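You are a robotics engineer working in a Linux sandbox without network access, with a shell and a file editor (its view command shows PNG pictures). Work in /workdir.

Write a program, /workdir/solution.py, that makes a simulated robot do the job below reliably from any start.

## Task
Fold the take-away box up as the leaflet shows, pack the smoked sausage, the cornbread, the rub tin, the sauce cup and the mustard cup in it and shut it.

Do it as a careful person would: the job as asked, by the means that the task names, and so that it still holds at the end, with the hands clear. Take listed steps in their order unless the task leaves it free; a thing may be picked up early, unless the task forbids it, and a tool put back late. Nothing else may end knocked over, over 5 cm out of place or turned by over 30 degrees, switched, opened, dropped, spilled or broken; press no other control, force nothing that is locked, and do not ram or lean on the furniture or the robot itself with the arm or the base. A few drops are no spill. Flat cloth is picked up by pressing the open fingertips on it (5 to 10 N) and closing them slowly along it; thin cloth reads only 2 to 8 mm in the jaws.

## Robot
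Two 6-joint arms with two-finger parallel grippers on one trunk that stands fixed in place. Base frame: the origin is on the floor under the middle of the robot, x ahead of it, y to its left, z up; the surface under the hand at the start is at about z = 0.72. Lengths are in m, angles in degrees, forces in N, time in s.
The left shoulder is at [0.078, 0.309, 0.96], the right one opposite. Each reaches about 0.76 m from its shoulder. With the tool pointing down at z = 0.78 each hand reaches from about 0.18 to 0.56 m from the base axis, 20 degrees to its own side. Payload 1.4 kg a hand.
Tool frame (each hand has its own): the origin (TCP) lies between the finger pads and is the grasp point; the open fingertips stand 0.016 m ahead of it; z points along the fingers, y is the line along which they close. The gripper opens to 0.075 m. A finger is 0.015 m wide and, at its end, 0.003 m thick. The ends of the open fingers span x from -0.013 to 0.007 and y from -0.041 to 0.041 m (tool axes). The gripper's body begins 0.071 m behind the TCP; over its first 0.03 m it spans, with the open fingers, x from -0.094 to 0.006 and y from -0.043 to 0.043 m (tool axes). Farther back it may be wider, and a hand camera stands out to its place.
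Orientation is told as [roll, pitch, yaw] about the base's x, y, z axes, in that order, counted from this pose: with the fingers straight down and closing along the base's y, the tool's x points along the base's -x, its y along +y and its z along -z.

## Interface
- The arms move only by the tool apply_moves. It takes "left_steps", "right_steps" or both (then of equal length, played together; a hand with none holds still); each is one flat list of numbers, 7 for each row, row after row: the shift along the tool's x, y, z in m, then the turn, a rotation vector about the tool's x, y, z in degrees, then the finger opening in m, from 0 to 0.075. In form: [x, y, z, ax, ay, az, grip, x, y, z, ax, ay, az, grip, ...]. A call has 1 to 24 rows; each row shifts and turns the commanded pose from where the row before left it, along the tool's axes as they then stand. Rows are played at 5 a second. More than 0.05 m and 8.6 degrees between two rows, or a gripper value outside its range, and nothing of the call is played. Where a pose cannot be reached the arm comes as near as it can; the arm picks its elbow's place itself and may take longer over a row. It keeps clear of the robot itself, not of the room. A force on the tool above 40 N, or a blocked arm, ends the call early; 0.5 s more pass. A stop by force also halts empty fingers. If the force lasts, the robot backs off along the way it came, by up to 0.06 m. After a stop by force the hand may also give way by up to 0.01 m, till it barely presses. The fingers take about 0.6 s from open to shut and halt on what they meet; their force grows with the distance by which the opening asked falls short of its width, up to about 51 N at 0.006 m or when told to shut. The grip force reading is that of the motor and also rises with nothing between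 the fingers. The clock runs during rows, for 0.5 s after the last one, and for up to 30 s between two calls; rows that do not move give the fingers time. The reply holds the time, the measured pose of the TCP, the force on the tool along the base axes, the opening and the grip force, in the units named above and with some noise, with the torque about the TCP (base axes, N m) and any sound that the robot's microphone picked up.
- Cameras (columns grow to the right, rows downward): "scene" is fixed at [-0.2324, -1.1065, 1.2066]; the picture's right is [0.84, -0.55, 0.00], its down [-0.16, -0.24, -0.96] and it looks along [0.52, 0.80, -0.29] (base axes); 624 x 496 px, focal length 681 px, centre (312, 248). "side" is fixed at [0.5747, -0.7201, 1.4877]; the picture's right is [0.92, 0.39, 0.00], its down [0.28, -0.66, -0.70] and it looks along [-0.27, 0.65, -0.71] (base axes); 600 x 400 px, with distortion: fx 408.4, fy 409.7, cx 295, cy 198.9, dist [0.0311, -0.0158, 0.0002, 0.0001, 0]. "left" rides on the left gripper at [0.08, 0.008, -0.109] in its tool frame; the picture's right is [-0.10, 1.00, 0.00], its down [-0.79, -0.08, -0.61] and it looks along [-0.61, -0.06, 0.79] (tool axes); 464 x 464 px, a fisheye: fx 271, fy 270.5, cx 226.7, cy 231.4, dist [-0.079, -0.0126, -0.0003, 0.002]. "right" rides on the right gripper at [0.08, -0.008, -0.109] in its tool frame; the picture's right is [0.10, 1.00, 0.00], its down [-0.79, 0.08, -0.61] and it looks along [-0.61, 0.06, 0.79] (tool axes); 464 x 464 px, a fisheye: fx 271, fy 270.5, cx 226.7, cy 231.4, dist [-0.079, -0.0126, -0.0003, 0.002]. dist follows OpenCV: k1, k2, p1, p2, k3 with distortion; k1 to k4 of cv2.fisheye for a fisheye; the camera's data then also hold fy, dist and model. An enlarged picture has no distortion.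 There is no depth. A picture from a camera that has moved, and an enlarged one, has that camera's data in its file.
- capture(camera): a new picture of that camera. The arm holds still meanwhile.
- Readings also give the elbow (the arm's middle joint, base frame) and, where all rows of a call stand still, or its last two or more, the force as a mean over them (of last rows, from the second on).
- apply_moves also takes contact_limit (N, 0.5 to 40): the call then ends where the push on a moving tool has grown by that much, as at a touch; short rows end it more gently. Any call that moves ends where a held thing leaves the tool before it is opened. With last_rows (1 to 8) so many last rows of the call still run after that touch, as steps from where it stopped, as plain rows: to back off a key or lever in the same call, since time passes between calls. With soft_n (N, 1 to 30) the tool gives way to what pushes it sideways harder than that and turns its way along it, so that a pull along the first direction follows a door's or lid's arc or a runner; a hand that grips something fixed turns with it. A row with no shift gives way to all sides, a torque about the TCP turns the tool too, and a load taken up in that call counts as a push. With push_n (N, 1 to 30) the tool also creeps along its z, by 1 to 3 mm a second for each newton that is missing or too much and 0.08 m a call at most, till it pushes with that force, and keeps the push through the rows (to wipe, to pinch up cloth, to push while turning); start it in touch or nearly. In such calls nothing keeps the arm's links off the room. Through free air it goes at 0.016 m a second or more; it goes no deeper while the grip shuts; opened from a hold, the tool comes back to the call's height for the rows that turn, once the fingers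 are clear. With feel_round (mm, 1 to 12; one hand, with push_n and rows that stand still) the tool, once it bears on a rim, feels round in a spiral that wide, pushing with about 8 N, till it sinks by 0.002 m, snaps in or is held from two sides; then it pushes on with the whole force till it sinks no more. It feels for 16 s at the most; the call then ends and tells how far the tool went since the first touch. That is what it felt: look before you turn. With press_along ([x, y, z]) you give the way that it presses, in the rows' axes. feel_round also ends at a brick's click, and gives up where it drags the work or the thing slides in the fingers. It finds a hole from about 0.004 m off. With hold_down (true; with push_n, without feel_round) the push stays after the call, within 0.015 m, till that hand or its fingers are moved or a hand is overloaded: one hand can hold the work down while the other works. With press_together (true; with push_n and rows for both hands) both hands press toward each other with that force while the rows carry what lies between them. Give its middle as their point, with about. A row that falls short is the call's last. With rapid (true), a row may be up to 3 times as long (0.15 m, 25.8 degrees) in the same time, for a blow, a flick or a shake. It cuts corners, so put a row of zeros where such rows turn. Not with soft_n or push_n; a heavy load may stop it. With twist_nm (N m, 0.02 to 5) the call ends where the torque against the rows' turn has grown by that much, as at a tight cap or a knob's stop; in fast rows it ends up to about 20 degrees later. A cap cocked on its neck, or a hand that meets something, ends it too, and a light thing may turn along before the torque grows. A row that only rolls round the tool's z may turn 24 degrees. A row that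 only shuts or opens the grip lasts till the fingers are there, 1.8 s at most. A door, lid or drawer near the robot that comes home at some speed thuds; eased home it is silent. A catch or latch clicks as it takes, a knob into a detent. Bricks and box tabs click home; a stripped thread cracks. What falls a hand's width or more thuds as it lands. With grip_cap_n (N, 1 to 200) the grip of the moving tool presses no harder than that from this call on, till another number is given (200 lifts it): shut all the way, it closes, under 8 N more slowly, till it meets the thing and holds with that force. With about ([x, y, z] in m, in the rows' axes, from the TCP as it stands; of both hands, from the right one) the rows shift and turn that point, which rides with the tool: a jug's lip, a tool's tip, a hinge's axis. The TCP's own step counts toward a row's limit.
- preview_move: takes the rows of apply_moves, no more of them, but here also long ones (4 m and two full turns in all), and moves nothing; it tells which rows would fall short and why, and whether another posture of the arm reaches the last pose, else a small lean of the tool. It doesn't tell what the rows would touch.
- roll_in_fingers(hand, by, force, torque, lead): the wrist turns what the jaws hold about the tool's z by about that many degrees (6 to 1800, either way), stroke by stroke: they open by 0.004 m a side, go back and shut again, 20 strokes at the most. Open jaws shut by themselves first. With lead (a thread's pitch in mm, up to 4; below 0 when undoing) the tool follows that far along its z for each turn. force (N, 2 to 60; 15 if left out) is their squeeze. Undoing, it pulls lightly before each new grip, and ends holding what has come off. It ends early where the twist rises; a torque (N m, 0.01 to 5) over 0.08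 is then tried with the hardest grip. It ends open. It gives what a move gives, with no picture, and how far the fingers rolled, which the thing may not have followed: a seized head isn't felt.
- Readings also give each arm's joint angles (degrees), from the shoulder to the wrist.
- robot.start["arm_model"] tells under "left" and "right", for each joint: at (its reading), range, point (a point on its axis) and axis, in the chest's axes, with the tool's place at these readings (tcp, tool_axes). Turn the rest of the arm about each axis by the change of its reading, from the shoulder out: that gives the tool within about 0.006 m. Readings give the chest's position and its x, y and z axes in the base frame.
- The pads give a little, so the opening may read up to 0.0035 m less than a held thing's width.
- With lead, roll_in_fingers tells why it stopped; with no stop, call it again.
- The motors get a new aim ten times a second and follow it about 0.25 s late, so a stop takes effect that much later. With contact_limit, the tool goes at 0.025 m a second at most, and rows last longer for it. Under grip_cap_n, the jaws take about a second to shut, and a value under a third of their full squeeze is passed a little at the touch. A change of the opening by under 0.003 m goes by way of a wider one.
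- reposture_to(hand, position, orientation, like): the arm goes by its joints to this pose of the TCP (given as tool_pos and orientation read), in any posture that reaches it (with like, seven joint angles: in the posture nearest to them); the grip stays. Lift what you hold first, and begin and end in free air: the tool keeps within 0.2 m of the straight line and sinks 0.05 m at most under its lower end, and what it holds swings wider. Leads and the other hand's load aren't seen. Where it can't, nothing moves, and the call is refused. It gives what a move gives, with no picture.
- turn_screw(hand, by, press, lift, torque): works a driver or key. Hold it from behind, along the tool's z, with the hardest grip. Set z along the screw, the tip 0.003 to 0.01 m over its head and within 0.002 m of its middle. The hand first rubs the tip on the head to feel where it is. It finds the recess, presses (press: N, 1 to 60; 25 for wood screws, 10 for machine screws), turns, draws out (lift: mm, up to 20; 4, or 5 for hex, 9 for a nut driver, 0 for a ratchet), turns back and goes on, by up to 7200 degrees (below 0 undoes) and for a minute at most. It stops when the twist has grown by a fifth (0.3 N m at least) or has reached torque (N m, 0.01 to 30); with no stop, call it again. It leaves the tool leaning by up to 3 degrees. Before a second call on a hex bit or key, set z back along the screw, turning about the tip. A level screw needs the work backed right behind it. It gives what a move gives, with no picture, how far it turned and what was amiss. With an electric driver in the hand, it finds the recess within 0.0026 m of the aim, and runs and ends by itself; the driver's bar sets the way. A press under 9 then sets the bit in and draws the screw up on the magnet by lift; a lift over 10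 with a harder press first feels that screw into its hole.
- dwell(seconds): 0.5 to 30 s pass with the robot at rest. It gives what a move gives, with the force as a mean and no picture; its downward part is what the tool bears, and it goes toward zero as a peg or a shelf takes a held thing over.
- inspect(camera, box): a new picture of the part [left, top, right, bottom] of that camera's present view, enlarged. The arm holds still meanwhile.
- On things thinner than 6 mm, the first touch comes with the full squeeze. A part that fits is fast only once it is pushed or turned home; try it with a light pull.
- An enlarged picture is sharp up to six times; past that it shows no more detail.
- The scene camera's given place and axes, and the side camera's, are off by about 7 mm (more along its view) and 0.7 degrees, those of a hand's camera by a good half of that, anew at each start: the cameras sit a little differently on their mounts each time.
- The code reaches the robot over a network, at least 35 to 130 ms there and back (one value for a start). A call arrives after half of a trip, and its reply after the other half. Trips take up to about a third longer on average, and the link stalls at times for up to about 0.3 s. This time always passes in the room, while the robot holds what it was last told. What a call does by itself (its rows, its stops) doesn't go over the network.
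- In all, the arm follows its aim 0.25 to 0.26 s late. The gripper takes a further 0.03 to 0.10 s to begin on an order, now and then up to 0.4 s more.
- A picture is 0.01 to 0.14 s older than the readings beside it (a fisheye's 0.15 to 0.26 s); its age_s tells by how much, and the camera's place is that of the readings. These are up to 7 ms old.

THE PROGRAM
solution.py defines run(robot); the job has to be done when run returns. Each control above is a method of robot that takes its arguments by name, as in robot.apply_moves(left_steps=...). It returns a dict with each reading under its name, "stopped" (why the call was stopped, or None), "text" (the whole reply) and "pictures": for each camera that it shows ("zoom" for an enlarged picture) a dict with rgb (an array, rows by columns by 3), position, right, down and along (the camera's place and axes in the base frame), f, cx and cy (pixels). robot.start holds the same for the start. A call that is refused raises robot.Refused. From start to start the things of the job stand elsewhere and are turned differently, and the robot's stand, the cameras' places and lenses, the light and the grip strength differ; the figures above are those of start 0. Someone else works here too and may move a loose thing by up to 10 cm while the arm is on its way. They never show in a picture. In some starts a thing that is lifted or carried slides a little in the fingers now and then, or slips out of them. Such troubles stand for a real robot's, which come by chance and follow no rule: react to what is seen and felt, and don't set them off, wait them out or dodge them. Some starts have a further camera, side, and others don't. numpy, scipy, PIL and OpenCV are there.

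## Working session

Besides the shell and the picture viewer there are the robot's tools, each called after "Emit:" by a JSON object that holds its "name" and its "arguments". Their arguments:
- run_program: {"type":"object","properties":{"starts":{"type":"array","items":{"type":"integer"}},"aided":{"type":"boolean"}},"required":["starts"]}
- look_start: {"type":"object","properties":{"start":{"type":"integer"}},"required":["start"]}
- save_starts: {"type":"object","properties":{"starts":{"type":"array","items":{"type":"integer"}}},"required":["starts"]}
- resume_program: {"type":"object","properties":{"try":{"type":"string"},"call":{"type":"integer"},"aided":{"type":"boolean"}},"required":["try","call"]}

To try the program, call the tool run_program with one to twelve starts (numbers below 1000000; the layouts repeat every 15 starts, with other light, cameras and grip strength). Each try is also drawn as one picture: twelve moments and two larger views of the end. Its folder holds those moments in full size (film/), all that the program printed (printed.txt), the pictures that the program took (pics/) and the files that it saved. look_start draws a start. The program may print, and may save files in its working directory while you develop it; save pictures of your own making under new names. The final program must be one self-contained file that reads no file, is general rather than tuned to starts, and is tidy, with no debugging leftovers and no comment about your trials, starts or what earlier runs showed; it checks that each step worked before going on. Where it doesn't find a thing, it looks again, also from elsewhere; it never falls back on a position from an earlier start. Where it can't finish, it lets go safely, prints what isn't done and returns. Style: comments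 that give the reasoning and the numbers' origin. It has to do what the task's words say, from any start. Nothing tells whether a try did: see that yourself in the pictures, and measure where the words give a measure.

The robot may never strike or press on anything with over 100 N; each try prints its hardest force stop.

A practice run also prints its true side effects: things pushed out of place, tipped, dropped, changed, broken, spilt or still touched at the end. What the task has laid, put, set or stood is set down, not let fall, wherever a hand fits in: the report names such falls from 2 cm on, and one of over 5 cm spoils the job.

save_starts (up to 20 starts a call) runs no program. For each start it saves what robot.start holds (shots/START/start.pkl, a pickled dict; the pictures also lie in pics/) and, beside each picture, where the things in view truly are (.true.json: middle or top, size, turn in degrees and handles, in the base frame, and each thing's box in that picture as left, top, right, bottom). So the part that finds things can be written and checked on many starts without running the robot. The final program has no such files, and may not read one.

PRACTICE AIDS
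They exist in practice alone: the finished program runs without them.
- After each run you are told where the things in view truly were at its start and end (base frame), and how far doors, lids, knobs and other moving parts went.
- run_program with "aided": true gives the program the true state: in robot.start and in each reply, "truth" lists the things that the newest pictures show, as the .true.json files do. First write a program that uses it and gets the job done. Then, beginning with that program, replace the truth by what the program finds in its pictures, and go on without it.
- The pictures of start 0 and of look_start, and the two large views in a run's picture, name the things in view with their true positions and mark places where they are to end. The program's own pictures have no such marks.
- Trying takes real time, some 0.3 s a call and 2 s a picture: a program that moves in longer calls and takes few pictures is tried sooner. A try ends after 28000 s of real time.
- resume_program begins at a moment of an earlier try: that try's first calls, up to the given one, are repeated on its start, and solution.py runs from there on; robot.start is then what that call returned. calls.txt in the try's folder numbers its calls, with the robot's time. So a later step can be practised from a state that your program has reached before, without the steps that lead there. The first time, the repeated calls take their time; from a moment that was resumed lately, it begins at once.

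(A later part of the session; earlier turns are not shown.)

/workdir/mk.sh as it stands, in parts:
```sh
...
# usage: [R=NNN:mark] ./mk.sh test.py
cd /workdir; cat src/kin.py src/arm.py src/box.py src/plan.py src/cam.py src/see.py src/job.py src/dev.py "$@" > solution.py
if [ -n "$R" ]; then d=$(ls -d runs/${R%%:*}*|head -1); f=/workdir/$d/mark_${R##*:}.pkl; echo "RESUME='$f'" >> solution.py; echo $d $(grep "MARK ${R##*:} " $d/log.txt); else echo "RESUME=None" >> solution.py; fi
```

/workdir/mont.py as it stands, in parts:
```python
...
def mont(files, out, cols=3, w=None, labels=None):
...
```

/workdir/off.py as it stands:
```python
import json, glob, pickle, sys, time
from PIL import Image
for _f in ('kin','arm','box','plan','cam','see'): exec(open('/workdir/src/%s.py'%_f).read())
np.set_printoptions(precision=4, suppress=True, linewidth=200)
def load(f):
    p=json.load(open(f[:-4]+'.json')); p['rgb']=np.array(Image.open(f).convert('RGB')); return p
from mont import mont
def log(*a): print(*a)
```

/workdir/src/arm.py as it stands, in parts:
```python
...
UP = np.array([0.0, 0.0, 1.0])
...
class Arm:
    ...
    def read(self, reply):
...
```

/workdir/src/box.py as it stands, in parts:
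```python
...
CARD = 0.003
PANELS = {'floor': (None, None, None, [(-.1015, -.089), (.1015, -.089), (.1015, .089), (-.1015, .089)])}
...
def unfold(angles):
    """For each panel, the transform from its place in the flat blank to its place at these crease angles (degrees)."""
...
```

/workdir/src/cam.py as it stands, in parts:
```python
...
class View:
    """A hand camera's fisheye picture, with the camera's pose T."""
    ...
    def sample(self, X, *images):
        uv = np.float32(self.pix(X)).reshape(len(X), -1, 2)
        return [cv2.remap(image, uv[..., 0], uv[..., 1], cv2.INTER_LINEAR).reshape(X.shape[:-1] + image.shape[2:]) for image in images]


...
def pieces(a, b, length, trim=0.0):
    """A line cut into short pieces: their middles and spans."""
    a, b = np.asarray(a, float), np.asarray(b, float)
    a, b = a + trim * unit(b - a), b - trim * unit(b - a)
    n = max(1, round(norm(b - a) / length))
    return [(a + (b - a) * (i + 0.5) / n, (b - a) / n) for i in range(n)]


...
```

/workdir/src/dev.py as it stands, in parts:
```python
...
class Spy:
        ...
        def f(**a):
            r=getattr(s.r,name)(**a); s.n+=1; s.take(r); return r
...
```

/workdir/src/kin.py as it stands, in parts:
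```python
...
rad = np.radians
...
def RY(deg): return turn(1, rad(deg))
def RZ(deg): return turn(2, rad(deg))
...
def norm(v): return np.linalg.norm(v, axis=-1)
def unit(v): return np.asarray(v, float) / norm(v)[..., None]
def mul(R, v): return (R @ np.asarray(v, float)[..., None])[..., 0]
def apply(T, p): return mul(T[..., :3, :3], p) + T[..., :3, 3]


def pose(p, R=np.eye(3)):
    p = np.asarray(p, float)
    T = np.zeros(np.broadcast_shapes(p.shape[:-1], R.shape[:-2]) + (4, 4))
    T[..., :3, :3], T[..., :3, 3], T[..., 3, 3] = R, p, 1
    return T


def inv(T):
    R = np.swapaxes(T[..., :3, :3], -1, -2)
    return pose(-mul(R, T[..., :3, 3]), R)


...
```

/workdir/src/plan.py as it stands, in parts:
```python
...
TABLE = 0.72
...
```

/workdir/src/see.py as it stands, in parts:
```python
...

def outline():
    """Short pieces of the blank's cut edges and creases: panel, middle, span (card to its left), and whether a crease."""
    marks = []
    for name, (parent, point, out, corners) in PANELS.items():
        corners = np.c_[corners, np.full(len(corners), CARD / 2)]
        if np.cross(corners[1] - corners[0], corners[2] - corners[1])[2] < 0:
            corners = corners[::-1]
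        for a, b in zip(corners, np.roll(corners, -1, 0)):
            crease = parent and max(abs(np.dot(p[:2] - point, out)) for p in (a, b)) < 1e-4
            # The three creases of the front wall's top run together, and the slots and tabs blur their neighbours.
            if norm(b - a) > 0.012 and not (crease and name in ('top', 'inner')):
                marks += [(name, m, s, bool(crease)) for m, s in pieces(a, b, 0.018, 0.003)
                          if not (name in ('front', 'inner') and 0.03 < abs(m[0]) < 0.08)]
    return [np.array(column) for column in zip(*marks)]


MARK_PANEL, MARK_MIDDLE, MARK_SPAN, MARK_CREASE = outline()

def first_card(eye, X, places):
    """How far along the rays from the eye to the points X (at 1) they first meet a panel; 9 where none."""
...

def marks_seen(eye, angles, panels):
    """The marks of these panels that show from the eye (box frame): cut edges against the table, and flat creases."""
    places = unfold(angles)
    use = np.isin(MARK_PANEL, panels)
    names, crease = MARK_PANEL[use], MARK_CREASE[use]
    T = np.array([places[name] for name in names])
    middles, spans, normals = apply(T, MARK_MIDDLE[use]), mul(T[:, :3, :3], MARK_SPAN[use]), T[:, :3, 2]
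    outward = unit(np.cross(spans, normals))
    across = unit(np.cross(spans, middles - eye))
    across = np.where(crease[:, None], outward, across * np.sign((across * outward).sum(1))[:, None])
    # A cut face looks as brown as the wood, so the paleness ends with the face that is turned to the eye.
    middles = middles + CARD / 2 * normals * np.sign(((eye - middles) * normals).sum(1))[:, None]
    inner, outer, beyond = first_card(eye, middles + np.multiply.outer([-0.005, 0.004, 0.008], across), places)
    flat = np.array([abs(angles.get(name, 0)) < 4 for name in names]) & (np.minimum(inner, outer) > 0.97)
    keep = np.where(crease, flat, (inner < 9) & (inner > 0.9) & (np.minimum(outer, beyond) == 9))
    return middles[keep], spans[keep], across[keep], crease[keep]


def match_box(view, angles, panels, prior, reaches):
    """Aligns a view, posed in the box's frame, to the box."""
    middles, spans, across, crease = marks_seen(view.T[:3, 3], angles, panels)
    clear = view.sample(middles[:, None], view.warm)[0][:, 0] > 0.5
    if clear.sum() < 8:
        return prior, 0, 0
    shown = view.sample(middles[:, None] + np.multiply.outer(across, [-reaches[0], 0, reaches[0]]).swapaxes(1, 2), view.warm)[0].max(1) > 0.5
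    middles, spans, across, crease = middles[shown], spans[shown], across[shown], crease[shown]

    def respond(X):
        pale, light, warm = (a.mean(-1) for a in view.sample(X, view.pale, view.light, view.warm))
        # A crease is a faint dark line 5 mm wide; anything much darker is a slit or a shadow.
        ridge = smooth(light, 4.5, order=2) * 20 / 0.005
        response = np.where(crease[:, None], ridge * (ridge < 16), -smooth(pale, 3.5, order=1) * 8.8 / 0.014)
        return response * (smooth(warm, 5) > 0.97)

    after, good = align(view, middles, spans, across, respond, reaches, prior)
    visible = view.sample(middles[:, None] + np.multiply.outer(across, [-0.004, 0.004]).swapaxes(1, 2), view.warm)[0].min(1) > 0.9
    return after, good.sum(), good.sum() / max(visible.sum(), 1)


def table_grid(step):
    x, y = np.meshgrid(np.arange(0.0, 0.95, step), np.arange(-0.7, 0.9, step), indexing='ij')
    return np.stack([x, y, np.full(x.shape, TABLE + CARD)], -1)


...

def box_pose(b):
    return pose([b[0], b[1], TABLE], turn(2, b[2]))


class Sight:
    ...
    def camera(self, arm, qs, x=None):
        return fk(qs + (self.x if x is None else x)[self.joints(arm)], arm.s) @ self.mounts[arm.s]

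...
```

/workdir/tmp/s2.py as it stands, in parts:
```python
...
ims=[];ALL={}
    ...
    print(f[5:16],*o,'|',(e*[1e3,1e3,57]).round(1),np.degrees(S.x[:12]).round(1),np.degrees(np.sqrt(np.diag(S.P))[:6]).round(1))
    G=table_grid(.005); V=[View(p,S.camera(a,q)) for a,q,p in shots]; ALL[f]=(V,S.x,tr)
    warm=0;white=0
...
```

```bash
cd /workdir; python - <<'E'
s=open('src/see.py').read()
a=s.index('def outline():'); b=s.index('MARK_PANEL, MARK_MIDDLE')
s=s[:a]+'''def outline():
    """Short pieces of the panels' edges: panel, middle, span (card to its left), and whether on the panel's crease."""
    marks = []
    for name, (_, _, _, corners) in PANELS.items():
        corners = np.c_[corners, np.full(len(corners), CARD / 2)]
        if np.cross(corners[1] - corners[0], corners[2] - corners[1])[2] < 0:
            corners = corners[::-1]
        for a, b in zip(corners, np.roll(corners, -1, 0)):
            creases = [n for n, (parent, point, out, _) in PANELS.items() if parent and name in (n, parent)
                       and max(abs(np.dot(p[:2] - point, out)) for p in (a, b)) < 1e-4]
            if norm(b - a) > 0.012 and creases in ([], [name]):
                marks += [(name, m, s, bool(creases)) for m, s in pieces(a, b, 0.018, 0.003)]
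    return [np.array(column) for column in zip(*marks)]


'''+s[b:]
a=s.index('def marks_seen'); b=s.index('def match_box')
s=s[:a]+'''def marks_seen(eye, angles, panels):
    """The marks of these panels that show from the eye (box frame): edges against the table, and flat creases."""
    places = unfold(angles)
    flat = MARK_CREASE & np.array([abs(angles.get(name, 0)) < 4 for name in MARK_PANEL])
    # The two creases of the front wall's top run together, and the slots and tabs blur the lines beside them.
    blurred = np.isin(MARK_PANEL, ['front', 'inner']) & (np.abs(np.abs(MARK_MIDDLE[:, 0]) - 0.055) < 0.025) & (angles.get('front', 0) < 45)
    use = np.isin(MARK_PANEL, panels) & ~blurred & ~(flat & np.isin(MARK_PANEL, ['top', 'inner']))
    T, flat = np.array([places[name] for name in MARK_PANEL[use]]), flat[use]
    middles, spans, normals = apply(T, MARK_MIDDLE[use]), mul(T[:, :3, :3], MARK_SPAN[use]), T[:, :3, 2]
    outward = unit(np.cross(spans, normals))
    across = unit(np.cross(spans, middles - eye))
    across = np.where(flat[:, None], outward, across * np.sign((across * outward).sum(1))[:, None])
    # A cut face looks as brown as the wood, so the paleness ends with the face that is turned to the eye.
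    middles = middles + CARD / 2 * normals * np.sign(((eye - middles) * normals).sum(1))[:, None]
    inner, outer, beyond = first_card(eye, middles + np.multiply.outer([-0.005, 0.004, 0.008], across), places)
    keep = np.where(flat, np.minimum(inner, outer) > 0.97, (inner < 9) & (inner > 0.9) & (np.minimum(outer, beyond) == 9))
    return middles[keep], spans[keep], across[keep], flat[keep]


'''+s[b:]
a=s.index('def table_grid'); b=s.index('def box_pose')
s=s[:a]+'''CELL = 0.005
GRID = np.stack(np.broadcast_arrays(np.arange(0, 0.95, CELL)[:, None], np.arange(-0.7, 0.9, CELL), TABLE + CARD), -1)


def best_places(maps, points, weights, yaws):
    """For each turn of a pattern of points, its best place on the table: (score, [x, y, turn]). weights(R) gives
    one weight for each point and map."""
    found = []
    for yaw in yaws:
        cells = np.rint(points @ RZ(yaw)[:2, :2].T / CELL).astype(int)
        n, score = np.abs(cells).max(), 0
        for image, weight in zip(maps, weights(RZ(yaw))):
            kernel = np.zeros((2 * n + 1, 2 * n + 1), np.float32)
            np.add.at(kernel, tuple(cells.T + n), weight)
            score = score + cv2.filter2D(image, -1, kernel, borderType=cv2.BORDER_CONSTANT)
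        found.append((score.max(), np.r_[GRID.reshape(-1, 3)[score.argmax(), :2], rad(yaw)]))
    return found


def spot_blank(view):
    """Likely poses of the flat blank, best first: where its outline runs along a rise in paleness, seen from above."""
    pale, warm = view.sample(GRID, view.pale, view.warm)
    valid = cv2.erode(np.float32(warm > 0.99), np.ones((3, 3)))
    rise = [cv2.GaussianBlur(np.clip(g, -0.02, 0.02) * valid, (0, 0), 1.6) for g in np.gradient(pale)]
    middles, spans, _, crease = marks_seen(10 * UP, {}, list(PANELS))
    found = best_places(rise, middles[~crease, :2], lambda R: (np.cross(UP, spans[~crease]) @ R.T).T, range(0, 360, 3))
    peaks = [f for i, f in enumerate(found) if f[0] >= max(found[(i + j) % len(found)][0] for j in range(-3, 4))]
    return [place for _, place in sorted(peaks, key=lambda f: -f[0])[:3]]


def map_table(views):
    """The leaflet and the two boards as cuboids, and for each cell of GRID how far inside the bare table it lies."""
    wood = white = 0
    for view in views:
        bright = view.rgb.min(-1) > 0.8 * np.median(view.rgb[..., 0][view.warm > 0]) if view.warm.any() else False
        a, b = view.sample(GRID, view.warm, np.float32(bright & (view.pale > 0.8)))
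        wood, white = wood + a, white + b
    things = []
    evidence = np.clip(white - wood, -2, 2)
    # The leaflet, 0.42 m wide, leans back by 27 degrees from its foot and is 0.29 m long; the boards are 0.1 by 0.25 m.
    for low, high, yaws, lean, half in (((0, -.21), (.09, .21), range(-60, 101, 2), 27, (.05, .215, .145)),
                                        *[((-.05, -.12), (.05, .12), range(0, 180, 3), 0, (.052, .127, .018))] * 2):
        points = np.stack(np.meshgrid(*[np.arange(a - 0.0175, b + 0.02, CELL) for a, b in zip(low, high)]), -1).reshape(-1, 2)
        inside = ((points > low) & (points < high)).all(1)
        weight = np.where(inside, 1.0, -0.7 * (points[:, 0] < 0 if lean else 1))
        score, place = max(best_places([evidence], points, lambda R: [weight], yaws), key=lambda f: f[0])
        if score > 0.3 * inside.sum():
            foot = box_pose(place)
            things.append((foot @ pose([0, 0, 0], RY(lean)) @ pose([half[0] * bool(lean), 0, half[2]]), np.array(half)))
            local = apply(inv(foot), GRID)
            covered = (local[..., 0] > -0.01) if lean else (np.abs(local[..., :2]) < np.add(high, 0.01)).all(-1)
            evidence = np.where(covered & (np.abs(local[..., 1]) < 0.21 + local[..., 0] * bool(lean)), 0, evidence).astype(np.float32)
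    bare = cv2.morphologyEx(np.uint8(wood > 0.9), cv2.MORPH_OPEN, np.ones((7, 7)))
    return things, (cv2.distanceTransform(bare, cv2.DIST_L2, 5) - cv2.distanceTransform(1 - bare, cv2.DIST_L2, 5)) * CELL


'''+s[b:]
open('src/see.py','w').write(s)
s=open('tmp/s2.py').read()
a=s.index('    G=table_grid')
s=s[:a]+'''    V=[View(p,S.camera(a,q)) for a,q,p in shots]; t=time.time(); things,bare=map_table(V); print('   ',len(things),'%.1f'%(time.time()-t),[(T[:2,3].round(3)) for T,h in things],[tr[n]['centre'][:2] for n in ('serving board','sauce board') if n in tr])
    im=np.uint8(np.clip(128+bare*3000,0,255))[...,None].repeat(3,-1)
    for T,h in things: cv2.polylines(im,[np.int32((apply(T,np.array([[-1,-1,-1],[-1,1,-1],[1,1,1],[1,-1,1]])*h)[:,:2]-GRID[0,0,:2])/CELL)[:,::-1].copy()],True,(255,0,0))
    ims.append(cv2.resize(im[::-1,::-1],None,fx=1.4,fy=1.4))
mont(ims,'tmp/a.png',3)
'''
open('tmp/s2.py','w').write(s)
E
python tmp/s2.py | cut -c1-150
```

```text
037_start16 155 0.99 124 0.92 116 0.99 42 0.95 54 0.61 132 0.97 | [-6.7  8.7  1.7] [-1.7 -0.8  1.5  2.4 -0.3  2.1  1.1  0.5 -1.6  1.7 -0.5 -0.8] [0.3 
    3 1.0 [array([ 0.899, -0.156]), array([0.5  , 0.415]), array([ 0.405, -0.435])] [[0.519, 0.403], [0.406, -0.436]]
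037_start18 149 0.99 143 0.97 100 0.98 91 1.01 103 0.97 53 0.56 | [-3.1 -2.8 -0.4] [-2.4 -0.  -0.7  1.6 -4.9 -0.1 -0.7 -1.   0.5  0.4 -0.6 -1.8] [0.2 
    3 1.0 [array([ 0.787, -0.033]), array([ 0.48, -0.43]), array([0.425, 0.385])] [[0.43, 0.384], [0.485, -0.424]]
037_start19 138 0.97 131 0.98 83 0.98 29 0.94 136 0.99 128 0.96 | [3.8 1.7 0. ] [-0.8 -1.3  1.4 -1.4 -0.7  1.8 -0.1  0.4 -1.6 -0.3 -1.4 -0.5] [0.2 0.3
    3 1.3 [array([ 0.84 , -0.054]), array([ 0.375, -0.435]), array([0.41, 0.37])] [[0.409, 0.365], [0.366, -0.432]]
037_start20 150 0.96 121 0.82 114 0.98 36 0.90 114 0.86 135 0.92 | [-15.6   9.    1.4] [-1.  -2.1  2.6  2.8 -0.8  0.8  2.  -0.4 -0.3  2.3  0.   0.5] [
    3 1.0 [array([ 0.914, -0.266]), array([ 0.405, -0.43 ]), array([0.38, 0.32])] [[0.405, 0.308], [0.416, -0.437]]
037_start21 146 0.97 142 0.93 77 0.95 51 0.96 126 0.92 132 0.93 | [-3.5  9.1  1.5] [-0.4 -2.6  2.5 -1.1  0.6 -1.6  2.4  1.3 -2.5  1.   1.4 -3.5] [0.2 
    3 0.9 [array([ 0.82 , -0.041]), array([ 0.375, -0.33 ]), array([0.295, 0.495])] [[0.309, 0.476], [0.377, -0.334]]
037_start22 154 0.98 141 0.95 108 0.96 29 1.00 142 0.96 76 0.68 | [2.4 2.6 1. ] [-1.5 -0.9  1.  -0.1 -0.9  4.3 -0.1  1.4 -3.   1.4 -1.5 -1.1] [0.2 0.3
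    3 1.0 [array([ 0.819, -0.144]), array([ 0.445, -0.445]), array([0.31, 0.32])] [[0.312, 0.314], [0.447, -0.445]]
```

View /workdir/tmp/a.png

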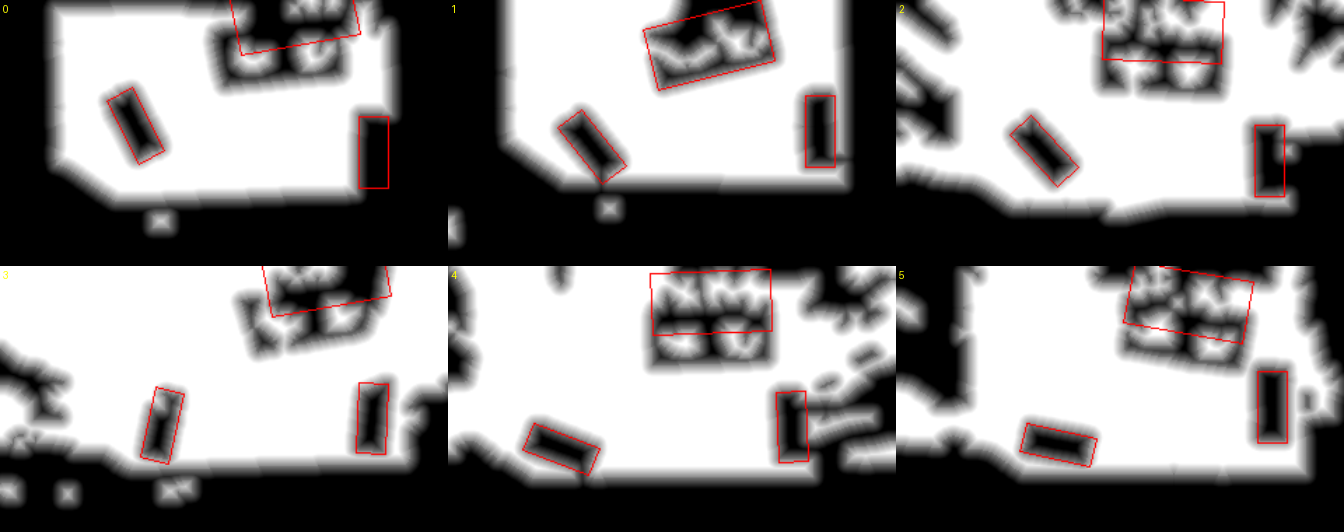

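```bash
cd /workdir; python - <<'E'
s=open('src/see.py').read()
s=s.replace("""        a, b = view.sample(GRID, view.warm, np.float32(bright & (view.pale > 0.8)))
        wood, white = wood + a, white + b""","""        sheet = cv2.morphologyEx(np.uint8(bright & (view.pale > 0.8)), cv2.MORPH_CLOSE, np.ones((5, 5)))
        # What is printed on the leaflet or lies on a board belongs to it.
        for rim in cv2.findContours(sheet, cv2.RETR_EXTERNAL, cv2.CHAIN_APPROX_SIMPLE)[0]:
            if cv2.contourArea(rim) < 30000:
                cv2.fillPoly(sheet, [rim], 1)
        a, b = view.sample(GRID, view.warm * (1 - sheet), np.float32(sheet))
        wood, white = wood + a, white + b""")
s=s.replace("(.09, .21), range(-60, 101, 2)","(.04, .21), range(-60, 101, 2)").replace("np.arange(a - 0.0175, b + 0.02, CELL)","np.arange(a - (0.0575 if lean else 0.0175), b + 0.02, CELL)")
s=s.replace("-0.7 * (points[:, 0] < 0 if lean else 1)","-0.7 * (points[:, 0] < 0.04 if lean else 1)")
open('src/see.py','w').write(s)
E
python tmp/s2.py | grep array | cut -c1-50
```

```text
    3 0.9 [array([ 0.77 , -0.108]), array([0.5  , 
    3 1.2 [array([ 0.792, -0.048]), array([ 0.48, 
    3 1.0 [array([ 0.73 , -0.054]), array([ 0.375,
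    3 0.9 [array([ 0.779, -0.186]), array([ 0.405,
    3 1.0 [array([ 0.71 , -0.031]), array([0.295, 
    3 0.9 [array([ 0.714, -0.139]), array([ 0.45 ,
```

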